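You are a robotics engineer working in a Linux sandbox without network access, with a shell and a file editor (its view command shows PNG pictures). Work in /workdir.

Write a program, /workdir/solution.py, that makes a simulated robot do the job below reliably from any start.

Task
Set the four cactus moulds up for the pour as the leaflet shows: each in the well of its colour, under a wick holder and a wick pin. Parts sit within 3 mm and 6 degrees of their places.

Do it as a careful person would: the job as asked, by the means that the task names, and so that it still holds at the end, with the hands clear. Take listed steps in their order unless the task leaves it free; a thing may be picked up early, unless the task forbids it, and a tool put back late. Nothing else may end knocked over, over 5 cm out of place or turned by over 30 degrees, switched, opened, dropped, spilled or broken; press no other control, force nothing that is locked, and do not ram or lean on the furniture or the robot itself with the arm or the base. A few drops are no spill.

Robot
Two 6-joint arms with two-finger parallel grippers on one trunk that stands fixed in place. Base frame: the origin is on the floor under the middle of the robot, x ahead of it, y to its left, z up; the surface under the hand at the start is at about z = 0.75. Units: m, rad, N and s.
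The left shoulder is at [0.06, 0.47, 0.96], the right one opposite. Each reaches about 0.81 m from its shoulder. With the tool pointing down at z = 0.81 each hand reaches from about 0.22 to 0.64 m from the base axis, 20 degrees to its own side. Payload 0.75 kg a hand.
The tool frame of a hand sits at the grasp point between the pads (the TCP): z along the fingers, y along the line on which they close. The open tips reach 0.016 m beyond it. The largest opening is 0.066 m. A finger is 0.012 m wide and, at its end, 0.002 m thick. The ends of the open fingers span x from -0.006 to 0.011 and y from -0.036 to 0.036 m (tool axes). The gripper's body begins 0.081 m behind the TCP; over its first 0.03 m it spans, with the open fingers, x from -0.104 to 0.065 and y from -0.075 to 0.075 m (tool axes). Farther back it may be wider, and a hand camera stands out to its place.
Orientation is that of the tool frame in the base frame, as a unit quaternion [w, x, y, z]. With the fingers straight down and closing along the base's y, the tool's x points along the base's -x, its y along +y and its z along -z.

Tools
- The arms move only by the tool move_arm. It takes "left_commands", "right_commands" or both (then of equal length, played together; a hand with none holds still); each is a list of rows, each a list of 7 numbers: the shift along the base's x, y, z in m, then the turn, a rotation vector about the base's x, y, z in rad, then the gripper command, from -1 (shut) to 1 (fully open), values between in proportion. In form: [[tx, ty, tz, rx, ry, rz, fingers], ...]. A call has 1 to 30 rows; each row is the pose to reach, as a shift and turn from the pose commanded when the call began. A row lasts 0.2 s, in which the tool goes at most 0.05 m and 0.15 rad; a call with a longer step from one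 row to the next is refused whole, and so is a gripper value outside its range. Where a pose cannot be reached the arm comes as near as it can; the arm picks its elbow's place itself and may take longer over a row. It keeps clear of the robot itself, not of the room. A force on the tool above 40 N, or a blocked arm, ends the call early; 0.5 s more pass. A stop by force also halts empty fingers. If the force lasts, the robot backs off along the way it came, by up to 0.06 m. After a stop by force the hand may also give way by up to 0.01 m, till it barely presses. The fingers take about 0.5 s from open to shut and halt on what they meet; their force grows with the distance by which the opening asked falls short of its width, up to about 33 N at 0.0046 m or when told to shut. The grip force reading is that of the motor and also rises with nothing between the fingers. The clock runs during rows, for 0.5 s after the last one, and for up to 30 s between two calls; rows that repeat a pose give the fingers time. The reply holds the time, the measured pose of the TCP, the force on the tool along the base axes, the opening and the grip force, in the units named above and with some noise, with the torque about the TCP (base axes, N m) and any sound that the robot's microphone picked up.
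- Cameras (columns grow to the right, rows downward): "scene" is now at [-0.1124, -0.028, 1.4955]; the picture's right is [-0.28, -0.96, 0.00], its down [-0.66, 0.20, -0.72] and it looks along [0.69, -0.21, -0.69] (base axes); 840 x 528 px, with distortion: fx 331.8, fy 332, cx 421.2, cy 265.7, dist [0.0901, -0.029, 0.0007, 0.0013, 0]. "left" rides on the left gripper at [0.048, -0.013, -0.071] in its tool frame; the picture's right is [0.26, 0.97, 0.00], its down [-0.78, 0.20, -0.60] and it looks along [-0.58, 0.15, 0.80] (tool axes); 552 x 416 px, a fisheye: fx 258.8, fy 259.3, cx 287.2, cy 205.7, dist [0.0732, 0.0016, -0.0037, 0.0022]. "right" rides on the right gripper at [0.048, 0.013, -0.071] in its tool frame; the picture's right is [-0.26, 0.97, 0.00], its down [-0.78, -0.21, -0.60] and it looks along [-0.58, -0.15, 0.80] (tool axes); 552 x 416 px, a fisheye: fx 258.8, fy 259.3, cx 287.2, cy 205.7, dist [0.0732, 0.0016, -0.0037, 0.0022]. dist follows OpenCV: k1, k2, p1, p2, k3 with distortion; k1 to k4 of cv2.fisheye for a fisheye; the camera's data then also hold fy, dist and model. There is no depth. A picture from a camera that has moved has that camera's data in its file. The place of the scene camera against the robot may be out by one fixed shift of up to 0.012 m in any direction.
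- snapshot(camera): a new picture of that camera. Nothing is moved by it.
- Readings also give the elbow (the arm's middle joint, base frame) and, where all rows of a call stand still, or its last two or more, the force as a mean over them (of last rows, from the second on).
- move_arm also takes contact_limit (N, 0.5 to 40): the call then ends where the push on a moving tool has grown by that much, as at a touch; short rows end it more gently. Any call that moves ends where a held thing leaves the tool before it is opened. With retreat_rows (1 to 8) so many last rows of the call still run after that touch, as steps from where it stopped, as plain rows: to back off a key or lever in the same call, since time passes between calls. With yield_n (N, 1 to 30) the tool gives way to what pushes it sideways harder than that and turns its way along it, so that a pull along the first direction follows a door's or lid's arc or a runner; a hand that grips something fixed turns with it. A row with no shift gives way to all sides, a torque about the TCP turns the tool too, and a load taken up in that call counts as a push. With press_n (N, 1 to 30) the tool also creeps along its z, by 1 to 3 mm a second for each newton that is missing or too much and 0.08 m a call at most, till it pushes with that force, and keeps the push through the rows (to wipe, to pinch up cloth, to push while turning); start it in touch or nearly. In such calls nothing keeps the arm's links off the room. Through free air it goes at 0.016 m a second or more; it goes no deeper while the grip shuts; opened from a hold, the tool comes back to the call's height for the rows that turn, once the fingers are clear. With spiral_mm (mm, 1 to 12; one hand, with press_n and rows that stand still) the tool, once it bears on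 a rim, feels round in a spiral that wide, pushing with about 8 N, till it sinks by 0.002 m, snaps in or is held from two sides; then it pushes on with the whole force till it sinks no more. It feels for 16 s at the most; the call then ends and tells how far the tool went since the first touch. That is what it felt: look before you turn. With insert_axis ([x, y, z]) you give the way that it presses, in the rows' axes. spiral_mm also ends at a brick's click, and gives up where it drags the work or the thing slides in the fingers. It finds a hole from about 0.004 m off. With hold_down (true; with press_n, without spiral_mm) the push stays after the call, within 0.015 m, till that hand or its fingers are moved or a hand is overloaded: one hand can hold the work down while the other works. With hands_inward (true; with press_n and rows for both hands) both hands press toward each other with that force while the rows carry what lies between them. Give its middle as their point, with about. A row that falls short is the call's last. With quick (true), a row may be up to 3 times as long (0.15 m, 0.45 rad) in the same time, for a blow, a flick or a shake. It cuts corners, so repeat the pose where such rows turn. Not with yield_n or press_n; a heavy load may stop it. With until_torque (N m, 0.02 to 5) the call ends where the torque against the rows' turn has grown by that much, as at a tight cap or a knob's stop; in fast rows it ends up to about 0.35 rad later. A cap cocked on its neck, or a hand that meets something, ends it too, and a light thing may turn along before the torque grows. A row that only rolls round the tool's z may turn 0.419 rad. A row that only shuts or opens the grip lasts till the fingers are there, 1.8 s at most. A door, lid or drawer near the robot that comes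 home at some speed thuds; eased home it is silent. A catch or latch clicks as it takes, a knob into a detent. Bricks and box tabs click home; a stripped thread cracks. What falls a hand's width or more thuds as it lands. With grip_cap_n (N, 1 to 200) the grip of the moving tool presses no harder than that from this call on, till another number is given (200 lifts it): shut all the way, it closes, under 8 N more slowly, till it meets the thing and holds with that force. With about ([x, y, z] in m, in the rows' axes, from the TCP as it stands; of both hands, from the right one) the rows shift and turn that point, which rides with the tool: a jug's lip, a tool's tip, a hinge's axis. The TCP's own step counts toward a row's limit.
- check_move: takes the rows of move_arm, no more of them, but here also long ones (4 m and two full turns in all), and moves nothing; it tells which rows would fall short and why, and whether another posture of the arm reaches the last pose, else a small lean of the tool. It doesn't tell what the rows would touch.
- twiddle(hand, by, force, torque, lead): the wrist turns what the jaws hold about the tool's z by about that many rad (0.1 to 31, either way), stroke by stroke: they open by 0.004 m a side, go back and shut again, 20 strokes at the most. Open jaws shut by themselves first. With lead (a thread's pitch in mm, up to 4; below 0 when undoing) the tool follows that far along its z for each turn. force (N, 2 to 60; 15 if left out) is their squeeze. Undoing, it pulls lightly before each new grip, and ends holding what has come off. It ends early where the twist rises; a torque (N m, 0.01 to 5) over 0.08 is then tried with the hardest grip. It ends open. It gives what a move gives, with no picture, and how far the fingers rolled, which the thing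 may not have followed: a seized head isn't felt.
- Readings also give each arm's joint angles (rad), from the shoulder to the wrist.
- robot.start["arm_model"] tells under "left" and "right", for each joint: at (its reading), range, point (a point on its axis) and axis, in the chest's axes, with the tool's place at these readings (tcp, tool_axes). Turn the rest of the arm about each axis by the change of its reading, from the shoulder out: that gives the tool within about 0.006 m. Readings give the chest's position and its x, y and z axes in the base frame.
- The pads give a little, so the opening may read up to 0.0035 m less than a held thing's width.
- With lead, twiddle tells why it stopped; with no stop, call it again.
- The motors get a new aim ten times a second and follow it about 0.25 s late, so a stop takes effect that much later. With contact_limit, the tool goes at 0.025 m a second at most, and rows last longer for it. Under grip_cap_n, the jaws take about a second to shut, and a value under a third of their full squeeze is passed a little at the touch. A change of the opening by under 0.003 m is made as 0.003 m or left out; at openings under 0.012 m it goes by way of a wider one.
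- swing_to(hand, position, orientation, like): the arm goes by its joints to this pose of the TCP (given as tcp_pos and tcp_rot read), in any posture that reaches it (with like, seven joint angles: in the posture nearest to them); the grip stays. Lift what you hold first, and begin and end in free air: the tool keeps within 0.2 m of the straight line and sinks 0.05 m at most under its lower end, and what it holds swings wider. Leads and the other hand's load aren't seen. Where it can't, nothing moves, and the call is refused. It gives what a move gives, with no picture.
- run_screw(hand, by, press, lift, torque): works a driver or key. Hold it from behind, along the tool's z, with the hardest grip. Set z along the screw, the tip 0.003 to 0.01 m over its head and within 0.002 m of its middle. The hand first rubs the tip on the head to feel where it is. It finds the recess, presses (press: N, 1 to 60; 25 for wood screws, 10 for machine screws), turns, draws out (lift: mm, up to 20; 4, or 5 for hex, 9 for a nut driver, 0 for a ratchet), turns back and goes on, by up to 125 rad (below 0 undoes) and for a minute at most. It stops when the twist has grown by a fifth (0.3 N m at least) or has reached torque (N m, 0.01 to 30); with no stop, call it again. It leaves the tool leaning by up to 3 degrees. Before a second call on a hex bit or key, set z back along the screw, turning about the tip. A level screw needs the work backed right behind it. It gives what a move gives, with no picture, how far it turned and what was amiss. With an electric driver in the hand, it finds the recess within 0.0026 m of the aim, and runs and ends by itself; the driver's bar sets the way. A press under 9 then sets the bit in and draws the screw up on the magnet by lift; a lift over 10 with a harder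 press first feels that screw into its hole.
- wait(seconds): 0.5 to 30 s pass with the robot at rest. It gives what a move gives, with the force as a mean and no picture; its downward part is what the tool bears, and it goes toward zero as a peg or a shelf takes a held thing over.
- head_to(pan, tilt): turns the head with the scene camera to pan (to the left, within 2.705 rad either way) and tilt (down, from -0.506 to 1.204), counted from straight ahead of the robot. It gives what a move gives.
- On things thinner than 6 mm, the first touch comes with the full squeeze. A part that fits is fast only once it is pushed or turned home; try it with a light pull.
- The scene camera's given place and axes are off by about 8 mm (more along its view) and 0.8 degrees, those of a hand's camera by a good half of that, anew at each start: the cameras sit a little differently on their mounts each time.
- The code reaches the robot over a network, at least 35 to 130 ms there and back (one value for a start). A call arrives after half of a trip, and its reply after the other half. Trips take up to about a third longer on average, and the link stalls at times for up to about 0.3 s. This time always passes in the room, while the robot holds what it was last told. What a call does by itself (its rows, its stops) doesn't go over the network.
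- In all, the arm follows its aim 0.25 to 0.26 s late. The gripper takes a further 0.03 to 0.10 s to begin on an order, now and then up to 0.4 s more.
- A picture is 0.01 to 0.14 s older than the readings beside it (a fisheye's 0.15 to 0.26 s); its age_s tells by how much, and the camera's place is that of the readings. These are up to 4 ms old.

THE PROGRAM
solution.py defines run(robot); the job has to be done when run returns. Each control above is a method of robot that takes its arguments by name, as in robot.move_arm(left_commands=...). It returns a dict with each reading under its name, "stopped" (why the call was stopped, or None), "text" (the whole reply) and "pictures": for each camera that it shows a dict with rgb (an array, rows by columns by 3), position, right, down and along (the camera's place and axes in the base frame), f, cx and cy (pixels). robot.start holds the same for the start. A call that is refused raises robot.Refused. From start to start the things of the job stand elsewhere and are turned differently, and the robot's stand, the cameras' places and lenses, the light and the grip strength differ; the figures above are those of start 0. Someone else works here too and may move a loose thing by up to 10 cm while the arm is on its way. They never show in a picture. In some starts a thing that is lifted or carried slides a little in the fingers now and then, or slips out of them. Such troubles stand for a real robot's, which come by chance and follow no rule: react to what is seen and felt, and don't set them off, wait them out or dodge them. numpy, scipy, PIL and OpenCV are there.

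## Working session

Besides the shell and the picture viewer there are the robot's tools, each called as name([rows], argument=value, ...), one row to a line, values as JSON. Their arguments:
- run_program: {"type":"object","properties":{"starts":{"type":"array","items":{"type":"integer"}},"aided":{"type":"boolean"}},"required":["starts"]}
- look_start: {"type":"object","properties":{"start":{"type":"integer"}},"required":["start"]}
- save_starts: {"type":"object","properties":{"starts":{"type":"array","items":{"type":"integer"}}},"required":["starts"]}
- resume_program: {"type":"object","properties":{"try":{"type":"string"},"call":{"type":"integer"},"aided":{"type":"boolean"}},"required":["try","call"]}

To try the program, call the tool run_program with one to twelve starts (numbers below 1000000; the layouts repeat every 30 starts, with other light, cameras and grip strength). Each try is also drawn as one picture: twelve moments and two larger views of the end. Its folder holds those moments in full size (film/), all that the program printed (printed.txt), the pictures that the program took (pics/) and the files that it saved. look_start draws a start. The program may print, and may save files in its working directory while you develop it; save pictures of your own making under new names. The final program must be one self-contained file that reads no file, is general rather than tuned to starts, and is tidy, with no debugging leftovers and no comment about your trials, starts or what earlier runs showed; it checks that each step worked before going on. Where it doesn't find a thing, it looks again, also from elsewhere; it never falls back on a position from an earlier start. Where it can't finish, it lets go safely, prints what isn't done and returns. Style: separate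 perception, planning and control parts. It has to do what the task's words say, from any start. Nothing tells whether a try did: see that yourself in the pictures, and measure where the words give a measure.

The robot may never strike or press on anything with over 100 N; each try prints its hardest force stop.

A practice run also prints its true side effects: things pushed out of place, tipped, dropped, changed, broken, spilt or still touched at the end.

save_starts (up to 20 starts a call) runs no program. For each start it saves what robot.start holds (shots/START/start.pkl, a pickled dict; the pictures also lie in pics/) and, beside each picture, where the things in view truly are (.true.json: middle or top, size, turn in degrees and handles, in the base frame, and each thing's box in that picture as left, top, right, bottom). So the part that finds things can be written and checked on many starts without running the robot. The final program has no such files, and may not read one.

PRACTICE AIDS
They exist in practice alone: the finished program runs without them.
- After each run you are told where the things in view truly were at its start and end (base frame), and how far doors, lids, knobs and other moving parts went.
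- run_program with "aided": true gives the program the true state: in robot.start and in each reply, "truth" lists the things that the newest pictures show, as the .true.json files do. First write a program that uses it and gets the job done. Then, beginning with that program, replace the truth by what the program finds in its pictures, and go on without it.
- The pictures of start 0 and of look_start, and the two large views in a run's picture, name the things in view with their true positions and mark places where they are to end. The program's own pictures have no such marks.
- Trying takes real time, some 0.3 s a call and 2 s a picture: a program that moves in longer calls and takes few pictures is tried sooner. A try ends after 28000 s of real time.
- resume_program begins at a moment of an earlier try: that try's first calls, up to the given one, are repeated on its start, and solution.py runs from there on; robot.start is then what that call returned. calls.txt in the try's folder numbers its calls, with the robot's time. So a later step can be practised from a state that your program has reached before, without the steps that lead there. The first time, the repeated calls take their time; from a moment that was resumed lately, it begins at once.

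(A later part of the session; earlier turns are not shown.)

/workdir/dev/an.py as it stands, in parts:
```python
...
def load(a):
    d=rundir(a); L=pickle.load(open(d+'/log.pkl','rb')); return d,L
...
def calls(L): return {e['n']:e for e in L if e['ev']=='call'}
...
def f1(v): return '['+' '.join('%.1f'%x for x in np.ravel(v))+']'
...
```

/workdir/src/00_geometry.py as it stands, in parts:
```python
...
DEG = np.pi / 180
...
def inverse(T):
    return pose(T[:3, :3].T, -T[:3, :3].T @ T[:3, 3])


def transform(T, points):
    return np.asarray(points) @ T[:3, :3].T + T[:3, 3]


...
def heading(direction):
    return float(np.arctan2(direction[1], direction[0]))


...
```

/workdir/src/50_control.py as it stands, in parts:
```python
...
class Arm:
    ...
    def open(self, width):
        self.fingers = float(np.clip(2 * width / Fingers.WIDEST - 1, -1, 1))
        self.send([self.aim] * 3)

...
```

```bash
cd /workdir; cat src/45_planning.py src/50_control.py
```

```text
DOWN = np.diag([-1.0, 1.0, -1.0])
HAND = np.vstack([filled(box_corners((-19.5 * MM, 0), 84.5 * MM, 75 * MM, -81 * MM, -81 * MM), (15, 13, 1)),
                  filled(box_corners((-19.5 * MM, 0), 84.5 * MM, 75 * MM, -171 * MM, -81 * MM), (2, 13, 7)),
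                  filled(box_corners((48 * MM, 0), 12 * MM, 25 * MM, -85 * MM, -68 * MM), (2, 5, 2))])
TRUNK = [box_corners((0, 0), 0.19, 0.62, TABLE, 0.835)] + [box_corners((0.06, y), 0.11, 0.11, TABLE, 1.0) for y in (-0.47, 0.47)]
CLUTTER = [box_corners((0.42, 0), 0.275, 0.9, 0, 0.1), box_corners((0.55, 0), 0.2, 0.9, 0, 0.5)]    # behind the board

# pinch: height of the grasp on the part; sinks: how far the fingertips may pass it; entry: height over its seat at
# which it first meets it; gap: height over its seat at which it is let go; play: how well it has to be lined up
Handling = namedtuple("Handling", "pinch sinks grip entry gap play")
HANDLING = {Mould: Handling(30 * MM, (9 * MM,), 7, 14.4 * MM, 0.7 * MM, 1.2 * MM),
            Holder: Handling(2.5 * MM, (5.3 * MM, 1.8 * MM), 15, 11 * MM, 2 * MM, 0.9 * MM),
            Pin: Handling(52 * MM, (5.5 * MM,), 15, 44 * MM, 2 * MM, 0.8 * MM)}
APPROACH_ROOM, RELEASE_ROOM = 15 * MM, 7 * MM       # how much wider than the part the fingers open


def room(scene, but=None):
    """The relief of all that a hand has to keep clear of."""
    return Relief(pieces_of(scene.placed(but)) + TRUNK + [transform(scene.board.at, piece) for piece in CLUTTER])


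def lift_needed(relief, tools, width, margin=0.0, load=None):
    """How far each tool pose has to rise for the hand, and what it holds, to be clear by margin."""
    depths = [relief.depth(tools, Fingers(width).skin(), 2 * MM + margin), relief.depth(tools, HAND, 8 * MM + margin) + 5 * MM]
    if load:
        depths.append(relief.depth(tools, np.vstack(pieces_of([load])), 2 * MM + margin))
    return np.max(depths, 0) + margin


def strain(arm, tools, relief, width):
    """How awkward each tool pose is for this arm; infinite where it is out of reach or not clear."""
    joints, stretch = arm.calibration.postures(tools)
    raised = arm.calibration.postures(pose(None, Z * 0.09) @ tools)[1]
    limits = arm.calibration.kinematics.limits
    possible = np.all((joints > limits[:, 0] + 0.15) & (joints < limits[:, 1] - 0.15), 1) & (np.maximum(stretch, raised) < 0.975)
    possible &= (joints[:, 2] < 2.7) & (np.abs(joints[:, 3]) < 1.7) & (joints[:, 4] > 0.3) & (tools[:, 2, 2] < -0.5)
    if possible.any():
        possible[possible] = lift_needed(relief, tools[possible], width) <= 0
    lean = np.arctan2(-tools[:, 2, 0], -tools[:, 2, 2])
    cost = ((lean - 8 * DEG) / (25 * DEG)) ** 2 + (joints[:, 3] / 1.2) ** 2 + (joints[:, 5] / 4) ** 2
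    cost += (np.maximum(stretch - 0.88, 0) / 0.08) ** 2 + (np.maximum(0.7 - joints[:, 4], 0) / 0.4) ** 2
    return np.where(possible, cost, np.inf)


def upright(at):
    return at[2, 2] > np.cos(25 * DEG)


def turns(shape, at):
    """Turns about its own axis that a part at this pose may as well be thought to have."""
    if abs(at[2, 2]) > 0.7 or isinstance(shape, Holder):
        return np.array([spin(2 * np.pi * k / shape.SYMMETRY) for k in range(shape.SYMMETRY)])
    level = np.arctan2(at[2, 1], at[2, 0])
    return np.array([spin(level), spin(level + np.pi)])


def holds(shape, fallen):
    """Tool poses in the part's frame, and a cost for each.  The tool leans about the line on which it closes."""
    handling, poses, costs = HANDLING[type(shape)], [], []
    for lean in (np.arange(-180, 180, 7.5) if fallen else np.array([0, 8, 16, 24, 30, 35, 40])) * DEG:
        for rank, sink in enumerate(handling.sinks):
            R, depth = turn(-Y * lean) @ DOWN, sink
            if isinstance(shape, Holder):
                depth = (sink - Fingers.TIP_HALF_WIDTH * abs(np.sin(lean))) / np.cos(lean)
            elif isinstance(shape, Pin):
                depth = sink - 2.5 * MM * abs(np.sin(2 * lean))
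            if depth > -1 * MM and (abs(lean) < 41 * DEG or not isinstance(shape, Holder)):
                poses.append(pose(R, Z * handling.pinch - R @ (Fingers.TIP - Z * depth)))
                costs.append(0.7 * rank)
    return np.array(poses), np.array(costs)


def free_places(scene, shape, relief, ways):
    """Poses on the board, well clear of other things, at which a part can be put down for a while."""
    spots = flat_grid(scene.board.at, np.array(Board.HALF) - 50 * MM, 32 * MM)
    places = np.array([shifted(rest, spot) for way in ways for rest in way[::max(1, len(way) // 8)] for spot in spots])
    points = np.vstack(shape.pieces)
    clear = relief.depth(places, points, 22 * MM) < 1 * MM
    inside = np.abs(transform(inverse(scene.board.at), points @ places[:, :3, :3].transpose(0, 2, 1) + places[:, None, :3, 3]))
    return places[clear & np.all(inside[..., :2] < np.array(Board.HALF) - 15 * MM, (1, 2))]


# grasp: the tool's pose in the part's frame; stop: where to put the part down for another grasp, or None
Leg = namedtuple("Leg", "arm grasp stop")


def plan_leg(scene, arms, part, goal):
    """The first leg of the easiest way to bring a part to the goal pose, or None."""
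    shape, relief, fallen = part.shape, room(scene, part), not upright(part.at)
    grasps, grasp_costs = holds(shape, fallen)
    gap = pose(None, Z * HANDLING[type(shape)].gap)

    def rated(at, width):
        """Per arm and hold: the strain of the best turn of a part at this pose, and that turn."""
        options = turns(shape, at)
        tools = (at @ options[:, None] @ grasps).reshape(-1, 4, 4)
        costs = np.array([strain(arm, tools, relief, width).reshape(len(options), -1) for arm in arms])
        return costs.min(1) + grasp_costs, options[costs.argmin(1)]

    wide = min(shape.WIDTH + APPROACH_ROOM, Fingers.WIDEST)
    first, options = rated(part.at, wide)
    stops, costs = [None], [rated(gap @ goal, shape.WIDTH + RELEASE_ROOM)[0]]
    if (first + costs[0]).min() > 4.5:
        ways = rests(shape)[isinstance(shape, Pin):2 if fallen else 1]
        for stop in free_places(scene, shape, relief, ways) if ways else []:
            detour = sum(np.linalg.norm(stop[:3, 3] - end[:3, 3]) for end in (part.at, goal))
            stops.append(stop)
            costs.append(rated(stop, wide)[0] + 1.5 + detour)
    costs = np.array(costs)
    between = (costs[:, None] + costs).min((2, 3))
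    onward = np.r_[0, between[1:, 0]]
    onward = np.minimum(onward, (between + onward).min(1))
    total = first + costs + onward[:, None, None]
    stop, arm, hold = np.unravel_index(total.argmin(), total.shape)
    return Leg(arms[arm], options[arm, hold] @ grasps[hold], stops[stop]) if np.isfinite(total.min()) else None


def plan_placing(scene, arm, places):
    """The place, and the turn of the held part there, that suit the hold the arm has; or None."""
    shape, relief = arm.load.shape, room(scene)
    options = [(at, option) for at in places for option in turns(shape, at)]
    gap = pose(None, Z * (HANDLING[type(shape)].gap + 2 * MM))
    tools = np.array([gap @ at @ option @ inverse(arm.load.at) for at, option in options]).reshape(-1, 4, 4)
    costs = strain(arm, tools, relief, shape.WIDTH + RELEASE_ROOM)
    return options[costs.argmin()] if np.isfinite(costs).any() else None


def plan_view(scene, arm, point, distance):
    """A tool pose from which the hand's camera sees this point well, and its strain."""
    aim = arm.calibration.mount[:3, 3] + distance * unit(np.array([-0.25, 0, 1]))
    rotations = [turn(Z * angle * DEG) @ turn(-Y * lean * DEG) @ DOWN for angle in range(-90, 91, 15) for lean in range(0, 50, 8)]
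    tools = np.array([pose(R, point - R @ aim) for R in rotations])
    costs = strain(arm, pose(None, -Z * 0.04) @ tools, room(scene), Fingers.WIDEST)
    return tools[costs.argmin()], costs.min()


def plan_route(scene, arm, goal):
    """Three runs of tool poses to the goal: straight up, across over everything, and straight down."""
    calibration, start = arm.calibration, arm.tool
    end = calibration.postures(goal[None])[0][0]
    shares = np.linspace(0, 1, 41)
    tools = np.array([pose(calibration.tool(arm.joints + share * (end - arm.joints))[:3, :3],
                           start[:3, 3] + share * (goal - start)[:3, 3]) for share in shares])
    margin = 14 * MM + 1.5 * np.sqrt(np.linalg.eigvalsh(calibration.tool_doubt(end)[3:, 3:])[-1])
    lift = lift_needed(room(scene), tools, arm.width, margin, arm.load)
    height = np.max(tools[:, 2, 3] + lift, where=lift > 0, initial=0)
    tools[:, 2, 3] = np.linspace(max(start[2, 3], height), max(goal[2, 3], height), len(tools))
    return [tools[0]], list(tools), [goal]


# ============================================================================= control

class Mishap(Exception):
    """A step didn't go as it should."""


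class Load(Body):
    """A held part, at its pose in the tool frame."""

    def __init__(self, part, at, width):
        shape = part.shape.squeezed(at[1, :3], width + 1 * MM) if isinstance(part.shape, Mould) else part.shape
        super().__init__(shape, at, spread(1.5, 1))
        self.part = part


class Softness:
    """How far an arm's joints come to rest from their commands.

    Each joint sags under the arm's weight and stops short by its friction, against the way it last went.
    A Kalman filter corrects both from where each free move ends.
    """
    SAG = np.array([[0, 0, 0], [21, 9, 1], [0, 7, 2], [0, 0, 0], [0, 0, 6], [0, 0, 0]]) * 1e-3     # per lever
    FRICTION, FRICTION_PER_SAG = np.array([2.7, 4, 4, 3, 3, 3.5]) * 1e-3, 0.45
    DOUBT = np.array([1, 4, 3, 2, 2, 1, 0.7, 2, 2, 1, 1.5, 1.5]) * 1e-3
    SCATTER = spread(0.13, 0.5)

    def __init__(self, kinematics):
        self.kinematics = kinematics
        self.way = np.zeros(6)
        self.correction, self.doubt = np.zeros(12), np.diag(self.DOUBT ** 2)

    def moved(self, change):
        self.way += (np.sign(change) - self.way) * (1 - np.exp(-np.abs(change) / 3e-3))
        self.doubt += np.diag(self.DOUBT ** 2) * np.linalg.norm(change[:3]) * np.repeat([0.5, 0.2], 6)

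    def command(self, joints):
        """The command that brings the arm to rest at these joints."""
        sag = self.SAG @ self.kinematics.levers(joints)
        friction = self.FRICTION + self.FRICTION_PER_SAG * np.abs(sag) + self.correction[6:]
        return joints - sag - self.correction[:6] + friction * self.way

    def learn(self, asked, reached):
        slope = np.hstack([np.eye(6), -np.diag(self.way)])
        to_joints = np.linalg.pinv(self.kinematics.forward(reached)[1], 1e-3)
        noise = to_joints @ self.SCATTER @ to_joints.T + np.diag((0.7e-3 + self.FRICTION * (1 - self.way ** 2)) ** 2)
        self.doubt += np.diag(self.DOUBT ** 2) * 0.01
        gain = self.doubt @ slope.T @ np.linalg.inv(slope @ self.doubt @ slope.T + noise)
        self.correction += gain @ np.clip(reached - asked, -0.03, 0.03)
        self.doubt -= gain @ slope @ self.doubt


class Arm:
    """Drives one soft arm so that its tool truly comes to the pose asked."""
    ROW = {False: (25 * MM, 0.08), True: (4 * MM, 0.03)}    # the longest row of a brisk and of a gentle move

    def __init__(self, robot, side):
        self.robot, self.side = robot, side
        start = robot.start
        self.kinematics = Kinematics(start["arm_model"][side], pose(np.array(start["chest axes"]).T, start["chest position"]))
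        self.aim = self.read_pose(start)
        self.calibration = Calibration(self.kinematics, inverse(self.aim) @ View(start["pictures"][side]).read)
        self.softness = Softness(self.kinematics)
        self.joints, self.fingers, self.load = self.kinematics.home, 1.0, None
        self.take(start)

    @property
    def tool(self):
        return self.calibration.tool(self.joints)

    def read_pose(self, reply):
        w, x, y, z = reply[self.side + "_tcp_rot"]
        return pose(Rotation.from_quat([x, y, z, w]).as_matrix(), reply[self.side + "_tcp_pos"])

    def take(self, reply):
        rough = np.array(reply[self.side + "_joint angles"])[Kinematics.USED]
        joints = self.kinematics.solve(self.read_pose(reply), rough)
        joints = rough if joints is None else joints
        self.calibration.moved(joints - self.joints)
        self.joints, self.width = joints, reply[self.side + "_gripper_width"]

    def send(self, aims, **options):
        """Plays commanded poses, a row each."""
        for first in range(0, len(aims), 30):
            some = aims[first:first + 30]
            rows = [[*(T - self.aim)[:3, 3], *turn_vector(T[:3, :3] @ self.aim[:3, :3].T), self.fingers] for T in some]
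            reply = self.robot.move_arm(**{self.side + "_commands": np.array(rows).tolist()}, **options)
            self.take(reply)
            self.aim = some[-1]
            if reply["stopped"]:
                self.aim = self.kinematics.forward(self.softness.command(self.joints))[0]
                raise Mishap(f"the {self.side} arm stopped: {reply['stopped']}")

    def follow(self, tools, gently=False, free=True):
        """Takes the tool through these true poses.  free: it is not expected to touch anything."""
        tools = [self.tool] + list(tools)
        changes = np.array([change_between(A, B) for A, B in zip(tools, tools[1:])])
        step, angle = self.ROW[gently]
        lengths = np.maximum(np.linalg.norm(changes[:, 3:], axis=1) / step, np.linalg.norm(changes[:, :3], axis=1) / angle) + 1e-6
        ends = np.cumsum(lengths)
        count = int(1.25 * ends[-1]) + 2
        joints, aims = self.joints, []
        for share in np.arange(1, count + 1) / count:
            done = ends[-1] * (share - 0.6 * np.sin(2 * np.pi * share) / (2 * np.pi))
            k = min(np.searchsorted(ends, done), len(ends) - 1)
            before, joints = joints, self.calibration.joints(nudged(tools[k], changes[k] * (1 + (done - ends[k]) / lengths[k])), joints)
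            if joints is None:
                raise Mishap(f"a pose is out of the {self.side} arm's reach")
            self.softness.moved(joints - before)
            aims.append(self.kinematics.forward(self.softness.command(joints))[0])
        self.send(self.evened(aims) + aims[-1:] * 2, **({"contact_limit": 30} if gently else {}))
        if free:
            self.softness.learn(joints, self.joints)

    def evened(self, aims):
        """These commanded poses, with more put in where a step would be too long for a row."""
        rows = []
        for A, B in zip([self.aim] + aims, aims):
            change = change_between(A, B)
            count = int(max(np.linalg.norm(change[3:]) / 0.045, np.linalg.norm(change[:3]) / 0.135)) + 1
            rows += [nudged(A, change * (k + 1) / count) for k in range(count)]
        return rows

    def move(self, tool, gently=False, free=True):
        self.follow([tool], gently, free)

    def open(self, width):
        self.fingers = float(np.clip(2 * width / Fingers.WIDEST - 1, -1, 1))
        self.send([self.aim] * 3)

    def shut(self, force):
        self.fingers = -1.0
        self.send([self.aim] * 6, grip_cap_n=force)

    def swing(self, aim):
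        """Swings through free air to a pose as the robot reads it; this also makes the commanded pose known."""
        x, y, z, w = Rotation.from_matrix(aim[:3, :3]).as_quat()
        self.take(self.robot.swing_to(hand=self.side, position=aim[:3, 3].tolist(), orientation=[w, x, y, z]))
        self.aim = aim
```

```bash
cd /workdir; cat src/60_job.py dev/hook.py dev/build.sh dev/an.py dev/lib.py
```

```text
# ============================================================================= the job

Seat = namedtuple("Seat", "kind colour")
SEATS = ([Seat(Mould, colour) for colour in COLOURS]
         + [Seat(kind, colour) for kind in (Holder, Pin) for colour in COLOURS[::-1]])


def misfit(shape, at, goal):
    """How far a part at this pose is from the goal pose: sideways at its worst hole or tip, upward, and in tilt."""
    points = np.array([[x, 0, 0] for x, _ in getattr(shape, "HOLES", [(0, 0)])], float)
    offsets = min((transform(at, points * sign) - transform(goal, points) for sign in (1, -1)), key=np.linalg.norm)
    return np.linalg.norm(offsets[:, :2], axis=1).max(), offsets[:, 2].mean(), angle_between(at[:3, 2], goal[:3, 2])


class Job:
    def __init__(self, robot):
        self.robot, self.scene = robot, Scene()
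        self.eyes = Eyes(robot, self.scene)
        self.arms = [Arm(robot, side) for side in ("left", "right")]
        self.busy = None

    # ---- where things belong

    def seat_pose(self, seat):
        well = self.scene.stand.at @ pose(None, Y * Stand.WELL_Y[seat.colour])
        if seat.kind is Mould:
            return shifted(well, Z * Stand.WELL_FLOOR)
        if seat.kind is Holder:
            return shifted(well, Z * Stand.POST_TOP)
        holder = self.occupant(Seat(Holder, seat.colour))
        middle = well[:2, 3] if holder is None else holder.at[:2, 3]
        return pose(well[:3, :3], [*middle, well[2, 3] + Stand.POST_TOP + Holder.HEIGHT - Pin.SHAFT])

    def suited(self, seat):
        return [part for part in self.scene.parts if isinstance(part.shape, seat.kind)
                and (seat.kind is not Mould or part.shape.colour == seat.colour)]

    def occupant(self, seat):
        goal = self.seat_pose(seat)
        for part in self.suited(seat):
            if part.at is not None:
                sideways, upward, tilt = misfit(part.shape, part.at, goal)
                if sideways < 2.8 * MM and abs(upward) < 2.2 * MM and tilt < 5.5 * DEG:
                    return part
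        return None

    # ---- getting about

    def park_pose(self, arm):
        return pose(DOWN, [0.3, np.copysign(0.52, arm.kinematics.shoulder[1]), 1.03])

    def use(self, arm):
        """Makes room for this arm."""
        if self.busy not in (None, arm):
            self.park(self.busy)
        self.busy = arm

    def park(self, arm):
        self.travel(arm, self.park_pose(arm))
        arm.swing(self.park_pose(arm))
        self.busy = None

    def travel(self, arm, goal):
        for run in plan_route(self.scene, arm, goal):
            if len(run) > 1 or np.linalg.norm((run[0] - arm.tool)[:3, 3]) > 4 * MM:
                arm.follow(run)

    def look(self, arm):
        sight = self.eyes.look(arm) or self.eyes.look(arm)
        if sight is None:
            raise Mishap(f"the {arm.side} camera doesn't show the kit where it should be")
        return sight

    # ---- getting ready

    def prepare(self):
        for arm in self.arms:
            arm.swing(self.park_pose(arm))
        self.robot.head_to(pan=-0.15, tilt=0.95)
        view = self.eyes.picture("scene")
        camera = self.scene.find_stand(view)
        for part in self.scene.parts:
            self.scene.find(part, view, camera, fallen=False)
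        for arm in self.arms[::-1]:
            self.calibrate(arm)

    def calibrate(self, arm):
        self.use(arm)
        side = np.sign(arm.kinematics.shoulder[1])
        for x, y in ((-0.06, 0.16), (-0.1, 0.1), (-0.03, 0.22)):
            tool, cost = plan_view(self.scene, arm, transform(self.scene.stand.at, [x, side * y, 0.02]), 0.22)
            self.travel(arm, tool)
            view = self.eyes.picture(arm.side)
            if self.eyes.find_mount(arm, view) and self.eyes.look(arm, view):
                return
        raise Mishap("no calibration")

    # ---- one leg

    def confirm(self, arm, part):
        sight = self.look(arm)
        if sight.shares.get(part, 0) < 0.5:
            part.at = None
            self.scene.find(part, sight.view, sight.camera, sight.riders)
            raise Mishap("a part isn't where it was")

    def pick(self, arm, part, grasp):
        shape = part.shape
        self.travel(arm, shifted(part.at @ grasp, Z * 45 * MM))
        arm.open(shape.WIDTH + APPROACH_ROOM)
        self.confirm(arm, part)
        arm.move(shifted(part.at @ grasp, Z * 17 * MM))
        self.confirm(arm, part)
        for _ in range(3):
            arm.move(part.at @ grasp, gently=True)
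            self.look(arm)
            error = change_between(arm.tool, part.at @ grasp)
            if np.abs(error[3:]).max() < 1.3 * MM:
                break
            arm.move(shifted(part.at @ grasp, Z * 8 * MM))
        arm.shut(HANDLING[type(shape)].grip)
        if abs(arm.width - shape.WIDTH) > 5 * MM:
            raise Mishap("the grasp missed")
        at = inverse(arm.tool) @ part.at
        at[1, 3] -= transform(at, Z * HANDLING[type(shape)].pinch)[1]
        arm.load, part.at = Load(part, at, arm.width), None
        arm.move(shifted(arm.tool, Z * (HANDLING[type(shape)].entry + 12 * MM)), gently=True, free=False)
        self.look(arm)

    def place(self, arm, where, option, entry):
        load = arm.load
        shape, handling = load.shape, HANDLING[type(load.shape)]

        def tool_at(height):
            return shifted(where() @ option, Z * height) @ inverse(load.at)

        def error():
            return misfit(shape, arm.tool @ load.at, where())

        self.travel(arm, tool_at(entry + 22 * MM))
        for _ in range(6):
            self.look(arm)
            arm.move(tool_at(entry + 9 * MM), gently=True)
            self.look(arm)
            if entry:
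                arm.move(tool_at(entry + 2.5 * MM), gently=True)
                self.look(arm)
            if not entry or error()[0] < handling.play:
                engaged = max(entry - 12 * MM, handling.gap)
                arm.move(tool_at(engaged), gently=True, free=False)
                if error()[1] < engaged + 3 * MM:
                    break
            arm.move(tool_at(entry + 16 * MM), gently=True, free=False)
        else:
            raise Mishap("a part doesn't go in")
        if engaged > handling.gap:
            arm.move(tool_at(handling.gap), gently=True, free=False)
        self.look(arm)
        arm.open(shape.WIDTH + RELEASE_ROOM)
        part, arm.load = load.part, None
        part.at, part.doubt = where() @ option, spread(2, 1.5)
        arm.move(shifted(arm.tool, Z * 30 * MM), gently=True)
        self.confirm(arm, part)

    def advance(self, seat):
        """Brings a part one leg nearer to this seat."""
        goal = self.seat_pose(seat)
        taken = [self.occupant(other) for other in SEATS]
        loose = [part for part in self.suited(seat) if part not in taken and part.at is not None]
        part = min(loose, key=lambda part: np.linalg.norm((part.at - goal)[:3, 3]))
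        leg = plan_leg(self.scene, self.arms, part, goal)
        self.use(leg.arm)
        self.pick(leg.arm, part, leg.grasp)
        _, option = plan_placing(self.scene, leg.arm, [goal if leg.stop is None else leg.stop])
        if leg.stop is None:
            self.place(leg.arm, lambda: self.seat_pose(seat), option, HANDLING[seat.kind].entry)
        else:
            self.place(leg.arm, lambda: leg.stop, option, 0)

    def work(self):
        self.prepare()
        for seat in SEATS:
            for _ in range(4):
                if self.occupant(seat) is None:
                    self.advance(seat)
        self.park(self.busy)


def run(robot):
    Job(robot).work()


# ---- development hook
import pickle, time, traceback
_LOG = []
_run = run


class _Spy:
    def __init__(self, robot):
        self._robot, self.start, self.Refused, self.n, self.truth = robot, robot.start, robot.Refused, 0, None

    def __getattr__(self, name):
        f = getattr(self._robot, name)

        def call(**kw):
            r = f(**kw)
            self.n += 1
            e = {k: v for k, v in r.items() if k not in ("pictures", "arm_model")}
            if name == "snapshot":
                e["pic"] = {k: v for k, v in r["pictures"][kw["camera"]].items() if k != "rgb"}
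            _LOG.append(dict(ev="call", n=self.n, name=name, kw=kw, reply=e))
            return r
        return call


def _state(b):
    return None if b is None else (None if b.at is None else b.at.copy(), None if b.doubt is None else b.doubt.copy())


def _wrap(cls, name, before=None, after=None):
    f = getattr(cls, name)

    def g(self, *a, **k):
        e = dict(ev=name, n0=_SPY.n)
        if before:
            e.update(before(self, *a, **k))
        _LOG.append(e)
        t = time.process_time()
        try:
            r = f(self, *a, **k)
        except Exception as x:
            e["error"] = repr(x)
            raise
        finally:
            e["n"], e["cpu"] = _SPY.n, time.process_time() - t
        if after:
            e.update(after(self, r, *a, **k))
        return r
    setattr(cls, name, g)


def _all(scene):
    return [scene.board, scene.stand] + scene.parts


def _pre_look(self, arm, *a, **k):
    c = arm.calibration
    return dict(side=arm.side, joints=arm.joints.copy(), width=arm.width, mount=c.mount.copy(), prior=c.camera(arm.joints), bodies0=[_state(b) for b in _all(self.scene)],
                load0=_state(arm.load), squash=arm.load and getattr(arm.load.shape, 'points', None), held=_all(self.scene).index(arm.load.part) if arm.load else None)


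def _post_look(self, r, arm, *a, **k):
    B = _all(self.scene)
    return dict(camera=r and r.camera, tool=arm.tool, bodies=[_state(b) for b in B], load=_state(arm.load), cal=arm.calibration.state.copy(),
                shares=r and {(B.index(b) if b in B else "load"): s for b, s in r.shares.items()})


_wrap(Eyes, "look", _pre_look, _post_look)
_wrap(Arm, "follow", lambda s, tools, gently=False, free=True: dict(side=s.side, start=s.tool, target=list(tools)[-1], gently=gently, free=free, q0=s.joints.copy()),
      lambda s, r, *a, **k: dict(tool=s.tool, aim=s.aim.copy(), corr=s.softness.correction.copy(), drag=s.softness.way.copy(), q=s.joints.copy()))
_wrap(Job, "pick", lambda s, arm, part, grasp: dict(side=arm.side, part=_all(s.scene).index(part), at=part.at.copy(), grasp=grasp))
_wrap(Job, "place", lambda s, arm, where, *a, **k: dict(side=arm.side, goal=where()))
_wrap(Job, "advance", lambda s, seat: dict(seat=(seat.kind.__name__, seat.colour)))
_wrap(Scene, "find", lambda s, part, *a, **k: dict(part=_all(s).index(part)), lambda s, r, part, *a, **k: dict(found=r, at=_state(part)))
_wrap(Eyes, "find_mount", None, lambda s, r, arm, view: dict(ok=r, mount=arm.calibration.mount))
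_mishap_init = Mishap.__init__


def _noted(self, *a):
    _LOG.append(dict(ev="mishap", n=_SPY.n, text=a[0]))
    _mishap_init(self, *a)


Mishap.__init__ = _noted


def run(robot):
    global _SPY
    _SPY = _Spy(robot)
    _LOG.append(dict(ev="start", truth=robot.start.get("truth"), model=robot.start["arm_model"]))
    t = time.process_time()
    try:
        _run(_SPY)
    except Exception:
        print(traceback.format_exc()[-300:])
    print("calls", _SPY.n, "cpu %.0f" % (time.process_time() - t), "mishaps", [(e["n"], e["text"][:60]) for e in _LOG if e["ev"] == "mishap"])
    pickle.dump(_LOG, open("log.pkl", "wb"))
#!/bin/bash
cd /workdir; cat src/*.py "$@" > solution.py; python3 -c "import ast;ast.parse(open('solution.py').read())"; wc -l solution.py
import os
exec(open('/workdir/dev/lib.py').read())
NAMES=['board','stand','Mpu','Mye','Mbl','Mpi','H0','H1','H2','H3','P0','P1','P2','P3']
def rundir(a): return sorted(glob.glob(f'/workdir/runs/{a}*'))[0]
def load(a):
    d=rundir(a); L=pickle.load(open(d+'/log.pkl','rb')); return d,L
def shapes():
    s=Scene(); return [b.shape for b in [s.board,s.stand]+s.parts]
SH=shapes()
def calls(L): return {e['n']:e for e in L if e['ev']=='call'}
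def viewof(d,C,n):
    while C[n]['name']!='snapshot': n-=1
    c=C[n]; F=sorted((f for f in glob.glob(d+'/pics/*.png') if '/000_' not in f),key=lambda f:int(f.split('/')[-1].split('_')[0])); ns=[k for k in sorted(C) if C[k]['name']=='snapshot']; f=F[ns.index(n)-len(ns)]
    return View(dict(c['reply']['pic'],rgb=cv2.imread(f)[...,::-1]))
def heldshape(e):
    s=SH[e['held']]
    return s.squeezed(e['load0'][0][1,:3],e['width']+.001) if isinstance(s,Mould) else s
def drawlook(d,C,e,scale=1.5):
    v=viewof(d,C,e['n']); cam=e['camera'] if e.get('camera') is not None else e['prior'][0]
    B=[Body(s,b[0]) for s,b in zip(SH,e['bodies']) if b[0] is not None]; tool=cam@inverse(e['mount'])
    if e['load']: B.append(Body(heldshape(e),tool@e['load'][0]))
    return overlay(v,cam,B,[Body(Fingers(e['width']),tool)],scale)
def f1(v): return '['+' '.join('%.1f'%x for x in np.ravel(v))+']'
def show(a,n0=0,n1=1e9):
    d,L=load(a); C=calls(L); goal=None
    for e in L:
        n=e.get('n0',e.get('n',0))
        if e['ev']=='place': goal=e['goal']
        if not n0<=n<=n1: continue
        ev=e['ev']
        if ev=='follow':
            if 'tool' not in e: print(n,'follow',e.get('error')); continue
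            r=C[e['n']]['reply']; h=e['side']
            print(e['n'],' mv',h[0],'g' if e['gently'] else ' ','F' if e['free'] else ' ',f1((e['target']-e['start'])[:3,3]*1e3),'err',f1((e['tool']-e['target'])[:3,3]*1e3),'%.1f°'%(np.linalg.norm(change_between(e['tool'],e['target'])[:3])/DEG),'w %.1f'%(r[h+'_gripper_width']*1e3),'F',f1(r[h+'_force']))
        elif ev=='look':
            if e.get('camera') is None: print(e['n'],'LOOK FAILED'); continue
            t0=e['prior'][0]@inverse(e['mount']); s=' '.join('%s:%d'%(k if k=='load' else NAMES[k],100*v) for k,v in e['shares'].items() if k in(0,1,'load') or v<0.6)
            x=''
            if e['load']:
                T=e['tool']@e['load'][0]; x='dload '+f1(change_between(e['load0'][0],e['load'][0])*SC)
                if goal is not None: x+=' togoal '+f1((T-goal)[:3,3]*1e3)+' tilt %.1f'%(angle_between(T[:3,2],goal[:3,2])/DEG)
            print(e['n'],'look',f1((e['tool']-t0)[:3,3]*1e3),'%.1f°'%(np.linalg.norm(change_between(e['tool'],t0)[:3])/DEG),s,x)
        elif ev=='call':
            if e['name'] not in('move_arm','snapshot') or e['reply'].get('stopped'): print(n,e['name'],e['reply'].get('stopped'))
            elif 'grip_cap_n' in e['kw']: h='left' if 'left_commands' in e['kw'] else 'right'; print(n,'shut w %.1f f %.1f'%(e['reply'][h+'_gripper_width']*1e3,e['reply'][h+'_gripper_force']))
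        elif ev=='mishap': print(n,'MISHAP',e['text'])
        elif ev=='advance': print('=====',e['seat']); goal=None
        elif ev=='pick': print('--- pick',NAMES[e['part']],e['side'],f1(e['at'][:3,3]*1e3),'lean %d'%(np.arccos(-(e['at']@e['grasp'])[2,2])/DEG))
        elif ev=='place': print('--- place',f1(goal[:3,3]*1e3))
        elif ev=='find' and n>6: print(n,'find',NAMES[e['part']],e.get('found'),e.get('found') and f1(e['at'][0][:3,3]*1e3)+f1(e['at'][0][:3,2]*10))
        elif ev=='find_mount': print(n,'mount',e['ok'],f1(e['mount'][:3,3]*1e3))
def pics(a,ns,cols=2,scale=1.5,out='v/a.png',raw=False):
    d,L=load(a); C=calls(L); ims=[]
    for n in ns:
        e=[e for e in L if e['ev']=='look' and e['n']==n]
        ims.append(drawlook(d,C,e[0],scale) if e and not raw else dots(viewof(d,C,n),[],scale))
    mont(ims,'/workdir/'+out,cols,1,ns)
if __name__=='__main__':
    a=sys.argv
    if a[1]=='show': show(a[2],*map(int,a[3:]))
    if a[1] in('pics','raw'): pics(a[2],list(map(int,a[5:])),int(a[3]),float(a[4]),raw=a[1]=='raw')
import glob,pickle,sys,time,json
exec(''.join(open(f).read() for f in sorted(glob.glob('/workdir/src/*.py'))))
sys.path.insert(0,'/workdir/dev')
from mont import mont
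np.set_printoptions(precision=2,suppress=True,linewidth=200)
def q2R(q): return Rotation.from_quat([q[1],q[2],q[3],q[0]]).as_matrix()
def dots(view,uv,scale=2,col=(0,255,0),im=None):
    if im is None: im=cv2.resize(view.rgb[...,::-1],None,fx=scale,fy=scale,interpolation=cv2.INTER_CUBIC)
    for u in np.asarray(uv).reshape(-1,2):
        if np.all(np.abs(u)<5000): cv2.circle(im,(int(((u[0]+.5)*scale-.5)*8),int(((u[1]+.5)*scale-.5)*8)),7,col,-1,cv2.LINE_AA,3)
    return im
def overlay(view,camera,bodies,blockers=(),scale=1.6):
    im=dots(view,[],scale)
    for b in bodies:
        e=moved_edges(visible_edges(view,camera,b,list(bodies)+list(blockers)),inverse(camera)@b.at)
        if not len(e.point): continue
        px,n,_=edge_pixels(view,e); o,f=search_edges(view,px,n,e.step,1.5); g=f&(np.abs(o)<1)
        dots(view,px[g],scale,(0,255,0),im); dots(view,px[~g],scale,(0,0,255),im)
    return im
SC=np.array([57.296]*3+[1e3]*3)
def kit(S,d=True):
    S=np.array([S[0],S[1],0.759]); B=[Body(Stand(),pose(None,S)),Body(Board(),pose(None,S+[-0.06,0,0]))]
    B+=[Body(Holder(),pose(None,S+[0,-0.21-0.04*i,0.012])) for i in range(4)]
    B+=[Body(Pin(),pose(None,S+[-0.13,-0.17-0.05*i,0.003])) for i in range(4)]
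    B+=[Body(Mould(c),pose(None,S+o),spread(0.01,[2,2,.01]) if d else None) for c,o in zip(COLOURS,([-.1,.217,0],[0,.217,0],[-.1,.305,0],[0,.305,0]))]
    return B
```

```bash
cd /workdir; python3 dev/an.py show 012_start3; python3 dev/an.py show 012_start17; ls runs/012_start17 runs/012_start17/film
```

```text
1 swing_to None
2 swing_to None
3 head_to None
5  mv r   F [38.9 198.9 -106.5] err [-0.7 -0.1 -0.3] 0.4° w 66.0 F [-2.7 -1.6 -0.3]
6 mount True [48.3 14.7 -68.1]
6 look [1.5 -15.9 -0.1] 1.0° board:100 stand:81 
7  mv r   F [-40.2 -183.9 110.6] err [-0.1 -0.5 -0.1] 0.3° w 66.0 F [-0.6 0.0 -1.5]
8 swing_to None
9  mv l   F [57.5 -466.7 -106.6] err [-0.6 -0.0 2.1] 0.4° w 66.0 F [-1.6 2.9 -0.9]
10 mount True [48.8 -14.7 -73.1]
10 look [7.7 -11.2 2.3] 2.7° board:82 stand:57 Mpu:49 H0:54 H1:45 H2:51 H3:36 
===== ('Mould', 'purple')
11  mv l   F [-65.1 478.4 106.1] err [-0.8 0.4 -1.4] 0.4° w 66.0 F [-1.0 0.0 -1.7]
12 swing_to None
--- pick Mpu right [319.8 81.7 759.2] lean 15
14  mv r   F [23.8 614.3 -160.9] err [-0.2 0.2 1.8] 0.4° w 66.0 F [-2.3 -6.0 0.0]
15  mv r   F [0.2 -0.2 -24.8] err [-1.4 -0.1 -0.6] 0.1° w 66.0 F [0.7 1.1 0.8]
17 look [2.5 -2.5 -0.1] 0.5° board:87 stand:92 
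18  mv r   F [-2.1 3.7 -26.0] err [-0.9 -0.6 -1.8] 0.2° w 66.0 F [-1.1 -4.9 0.3]
19 look [-0.0 -0.4 -0.1] 0.1° board:69 stand:85 Mye:54 
20  mv r g F [0.9 1.1 -15.3] err [-0.8 -0.4 -2.4] 0.4° w 66.0 F [0.0 -0.7 1.5]
21 look [-0.2 0.1 -0.1] 0.0° board:67 stand:91 Mye:42 
22  mv r   F [1.0 0.5 10.5] err [-0.8 -1.8 -3.1] 1.0° w 66.0 F [-0.3 1.2 -0.9]
23  mv r g F [0.8 1.8 -4.9] err [1.3 2.8 6.0] 0.7° w 66.0 F [1.2 2.8 -0.2]
24 look [0.0 0.1 0.1] 0.1° board:72 stand:91 
25  mv r   F [-1.3 -2.9 1.8] err [0.1 1.3 2.4] 0.2° w 66.0 F [1.6 5.4 -1.9]
26  mv r g F [-0.1 -1.3 -10.4] err [-0.5 1.0 0.9] 0.3° w 66.0 F [0.1 -0.2 1.6]
27 look [0.1 0.0 0.0] 0.1° board:69 stand:89 Mye:55 
28 shut w 47.9 f 7.0
28 follow Mishap('the right arm stopped: stopped in row 11 (right hand): the held thing left the tool; the commanded pose is now the measured one')
29 move_arm stopped in row 11 (right hand): the held thing left the tool; the commanded pose is now the measured one
29 MISHAP the right arm stopped: stopped in row 11 (right hand): the held thing left the tool; the commanded pose is now the measured one
1 swing_to None
2 swing_to None
3 head_to None
5  mv r   F [103.1 120.2 -106.6] err [-1.0 0.5 -0.6] 0.5° w 66.0 F [-1.9 -0.6 -0.3]
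6 mount True [43.9 13.8 -68.9]
6 look [21.7 1.7 1.2] 2.0° board:97 stand:89 
7  mv r   F [-125.1 -122.9 109.4] err [0.4 -0.2 -1.8] 0.2° w 66.0 F [0.3 -0.3 -1.6]
8 swing_to None
10  mv l   F [96.9 -538.0 -112.0] err [-0.6 -0.8 1.8] 0.1° w 66.0 F [-2.7 4.9 -0.5]
11 mount True [51.6 -9.9 -69.5]
11 look [14.3 -3.6 3.6] 1.0° board:90 stand:75 
===== ('Mould', 'purple')
13  mv l   F [-111.3 543.7 110.0] err [-0.9 -1.1 -2.1] 0.3° w 66.0 F [-2.0 -1.0 -1.3]
14 swing_to None
--- pick Mpu right [377.8 -3.6 759.7] lean 6
16  mv r   F [63.1 516.2 -181.6] err [-0.1 2.0 3.5] 0.3° w 66.0 F [-2.9 -3.3 -0.6]
17  mv r   F [0.1 -2.0 -6.6] err [0.3 0.9 -0.4] 0.4° w 66.0 F [-0.1 0.9 1.1]
19 look [-2.2 -2.6 1.7] 0.4° board:97 stand:93 
20  mv r   F [1.6 1.9 -28.4] err [0.1 -0.9 0.1] 0.3° w 66.0 F [-0.2 -0.7 1.4]
21 look [0.1 -0.0 -0.2] 0.1° board:86 stand:90 
22  mv r g F [-0.3 0.9 -16.6] err [0.7 -0.5 1.5] 0.2° w 66.0 F [0.6 1.1 0.9]
23 look [-0.2 0.0 -0.0] 0.1° board:79 stand:64 
24  mv r   F [-0.5 0.5 6.5] err [0.6 -1.7 3.6] 0.2° w 66.0 F [3.0 3.3 -2.2]
25  mv r g F [-0.6 1.7 -11.6] err [-0.4 -1.9 -0.9] 0.3° w 66.0 F [-2.6 -4.4 0.7]
26 look [-0.0 0.1 -0.1] 0.1° board:78 stand:61 
27  mv r   F [0.4 1.8 9.0] err [0.2 0.7 -0.7] 0.3° w 66.0 F [0.7 2.4 -2.9]
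28  mv r g F [-0.2 -0.7 -7.3] err [0.6 0.9 0.6] 0.5° w 66.0 F [-0.7 0.2 0.9]
29 look [0.0 -0.2 0.1] 0.0° board:78 stand:73 
30 shut w 47.6 f 4.8
31  mv r g   [0.0 0.0 26.4] err [-1.4 -0.3 -2.5] 0.6° w 47.6 F [0.6 0.5 -3.0]
32 look [0.3 0.2 0.1] 0.0° board:86 stand:92 load:84 dload [-0.0 -0.1 -0.2 -0.3 -0.2 0.5]
--- place [485.5 -338.9 767.0]
33  mv r   F [0.0 0.0 52.4] err [-0.1 -0.2 0.8] 0.2° w 47.6 F [-0.7 0.6 -2.0]
34  mv r   F [108.2 -334.7 -0.8] err [-2.5 -0.7 -2.8] 0.5° w 47.6 F [3.0 1.3 -0.7]
35  mv r   F [2.5 0.7 -31.1] err [0.3 0.2 0.6] 0.2° w 47.6 F [0.3 0.0 0.3]
36 look [1.2 1.4 -0.7] 0.2° board:100 stand:89 load:84 dload [-0.1 0.1 -0.0 -0.1 -0.1 0.0] togoal [1.6 1.5 36.3] tilt 0.2
37  mv r g F [-0.8 -1.3 -12.9] err [0.7 0.2 -0.2] 0.2° w 47.6 F [0.4 -0.1 1.3]
38 look [-0.2 0.2 -0.0] 0.1° board:97 stand:89 load:81 dload [-0.0 0.0 -0.0 -0.1 -0.0 0.1] togoal [1.3 0.6 23.3] tilt 0.2
39  mv r g F [-0.5 -0.4 -6.4] err [1.1 -0.4 0.3] 0.3° w 47.6 F [0.8 0.9 0.9]
40 look [-0.1 -0.2 -0.1] 0.1° board:95 stand:82 load:83 dload [0.0 0.1 -0.0 -0.1 -0.0 0.0] togoal [1.8 -0.2 17.2] tilt 0.2
41  mv r g   [-0.9 0.6 -14.8] err [-0.6 -0.5 1.1] 0.1° w 47.4 F [-2.8 -0.8 5.2]
42  mv r g   [0.6 0.5 -2.8] err [-0.0 -0.6 2.1] 0.2° w 47.4 F [-2.0 -0.3 7.1]
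43 look [-0.5 0.2 0.1] 0.1° board:100 stand:70 load:83 dload [7.6 -8.0 -0.2 1.2 1.1 3.0] togoal [1.8 0.5 5.8] tilt 11.1
45  mv r g F [0.0 0.0 30.0] err [-0.5 0.0 -0.2] 0.3° w 57.5 F [0.4 0.5 -2.2]
46 look [0.2 -0.0 -0.1] 0.1° board:94 stand:92 Mpu:39 
46 find Mpu False False
46 MISHAP a part isn't where it was
runs/012_start17:
calls.txt
film
film.png
log.pkl
pics
printed.txt
solution.py

runs/012_start17/film:
00_0s.png
01_5s.png
02_18s.png
03_37s.png
04_45s.png
05_50s.png
06_57s.png
07_64s.png
08_69s.png
09_82s.png
10_88s.png
11_88s.png
```

View /workdir/start0/pics/000_scene.png

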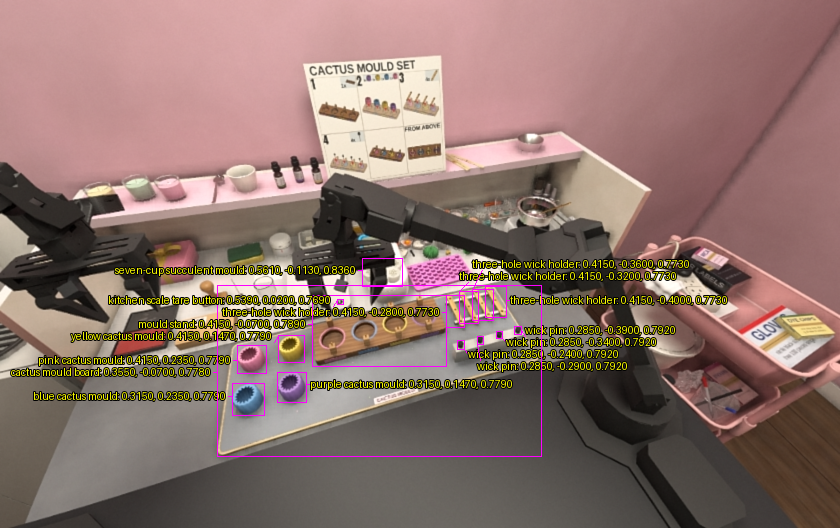

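```bash
cd /workdir; python3 dev/an.py pics 012_start17 2 1.5 38 40 43 46; python3 - <<'E'
import sys; sys.argv=['x','none']
exec(open('/workdir/dev/an.py').read())
d,L=load('012_start17'); C=calls(L)
for n in (29,32,36,38,40,43,46):
    tr=C[n]['reply']['truth']
    e=[e for e in L if e['ev']=='look' and e['n']==n][0]
    for t in tr:
        if 'purple' in t['name'] or 'stand' in t['name']: print(n,{k:v for k,v in t.items() if k not in('box',)})
    st=e['bodies'][1][0]
    print('  stand est',f1(st[:3,3]*1e3),heading(st[:3,0])/DEG, 'board', f1(e['bodies'][0][0][:3,3]*1e3))
    if e['load']:
        T=e['tool']@e['load'][0]; print('  load mid',f1(transform(T,[0,0,.02])*1e3),'rel stand',f1(transform(inverse(st)@T,[0,0,0])*1e3), f1(T[:3,2]*57.3))
E
```

```text
29 {'name': 'purple cactus mould', 'centre': [0.365, -0.003, 0.779], 'size': [0.051, 0.051, 0.04], 'yaw': -90.0, 'tilt': 0, 'foot_top_z': [0.759, 0.799]}
29 {'name': 'mould stand', 'centre': [0.465, -0.22, 0.789], 'size': [0.33, 0.108, 0.06], 'yaw': -90.0, 'tilt': 0, 'foot_top_z': [0.759, 0.819]}
  stand est [483.5 -219.0 759.0] 0.8042626877194494 board [423.4 -219.9 759.0]
32 {'name': 'purple cactus mould', 'centre': [0.364, -0.003, 0.803], 'size': [0.051, 0.051, 0.04], 'yaw': -90.0, 'tilt': 0, 'foot_top_z': [0.783, 0.823]}
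32 {'name': 'mould stand', 'centre': [0.465, -0.22, 0.789], 'size': [0.33, 0.108, 0.06], 'yaw': -90.0, 'tilt': 0, 'foot_top_z': [0.759, 0.819]}
  stand est [483.5 -218.9 759.0] 0.9447218287495811 board [423.4 -219.9 759.0]
  load mid [377.2 -4.3 804.9] rel stand [-103.1 216.0 25.9] [0.9 0.8 57.3]
36 {'name': 'purple cactus mould', 'centre': [0.467, -0.339, 0.822], 'size': [0.051, 0.051, 0.04], 'yaw': -112.0, 'tilt': 1, 'foot_top_z': [0.802, 0.843]}
36 {'name': 'mould stand', 'centre': [0.465, -0.22, 0.789], 'size': [0.33, 0.108, 0.06], 'yaw': -90.0, 'tilt': 0, 'foot_top_z': [0.759, 0.819]}
  stand est [483.7 -218.6 759.0] 1.1863172839521268 board [423.4 -219.9 759.0]
  load mid [487.1 -337.3 823.3] rel stand [0.9 -118.8 44.3] [-0.2 0.1 57.3]
38 {'name': 'purple cactus mould', 'centre': [0.467, -0.339, 0.809], 'size': [0.051, 0.051, 0.04], 'yaw': -112.0, 'tilt': 1, 'foot_top_z': [0.789, 0.83]}
38 {'name': 'mould stand', 'centre': [0.465, -0.22, 0.789], 'size': [0.33, 0.108, 0.06], 'yaw': -90.0, 'tilt': 0, 'foot_top_z': [0.759, 0.819]}
  stand est [483.7 -218.7 759.0] 1.2242122699132032 board [423.4 -219.9 759.0]
  load mid [486.8 -338.2 810.3] rel stand [0.6 -119.7 31.3] [-0.1 0.1 57.3]
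40 {'name': 'purple cactus mould', 'centre': [0.467, -0.34, 0.803], 'size': [0.051, 0.051, 0.04], 'yaw': -112.0, 'tilt': 1, 'foot_top_z': [0.782, 0.824]}
40 {'name': 'mould stand', 'centre': [0.465, -0.22, 0.789], 'size': [0.33, 0.108, 0.06], 'yaw': -90.0, 'tilt': 0, 'foot_top_z': [0.759, 0.819]}
  stand est [483.8 -218.6 759.0] 1.1955023791545707 board [423.4 -219.9 759.0]
  load mid [487.3 -339.1 804.2] rel stand [1.0 -120.6 25.2] [-0.2 -0.0 57.3]
43 {'name': 'purple cactus mould', 'centre': [0.464, -0.341, 0.791], 'size': [0.051, 0.051, 0.04], 'yaw': -112.0, 'tilt': 13, 'foot_top_z': [0.764, 0.819]}
43 {'name': 'mould stand', 'centre': [0.465, -0.22, 0.789], 'size': [0.33, 0.108, 0.06], 'yaw': -90.0, 'tilt': 0, 'foot_top_z': [0.759, 0.819]}
  stand est [483.8 -218.6 759.0] 1.1612713555803256 board [423.4 -219.9 759.0]
  load mid [483.7 -339.8 792.4] rel stand [1.1 -119.8 13.8] [-10.2 -4.1 56.2]
46 {'name': 'purple cactus mould', 'centre': [0.463, -0.341, 0.791], 'size': [0.051, 0.051, 0.04], 'yaw': -113.0, 'tilt': 12, 'foot_top_z': [0.764, 0.818]}
46 {'name': 'mould stand', 'centre': [0.465, -0.22, 0.789], 'size': [0.33, 0.108, 0.06], 'yaw': -90.0, 'tilt': 0, 'foot_top_z': [0.759, 0.819]}
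  stand est [483.8 -218.5 759.0] 1.2058486285349272 board [423.4 -219.9 759.0]
```

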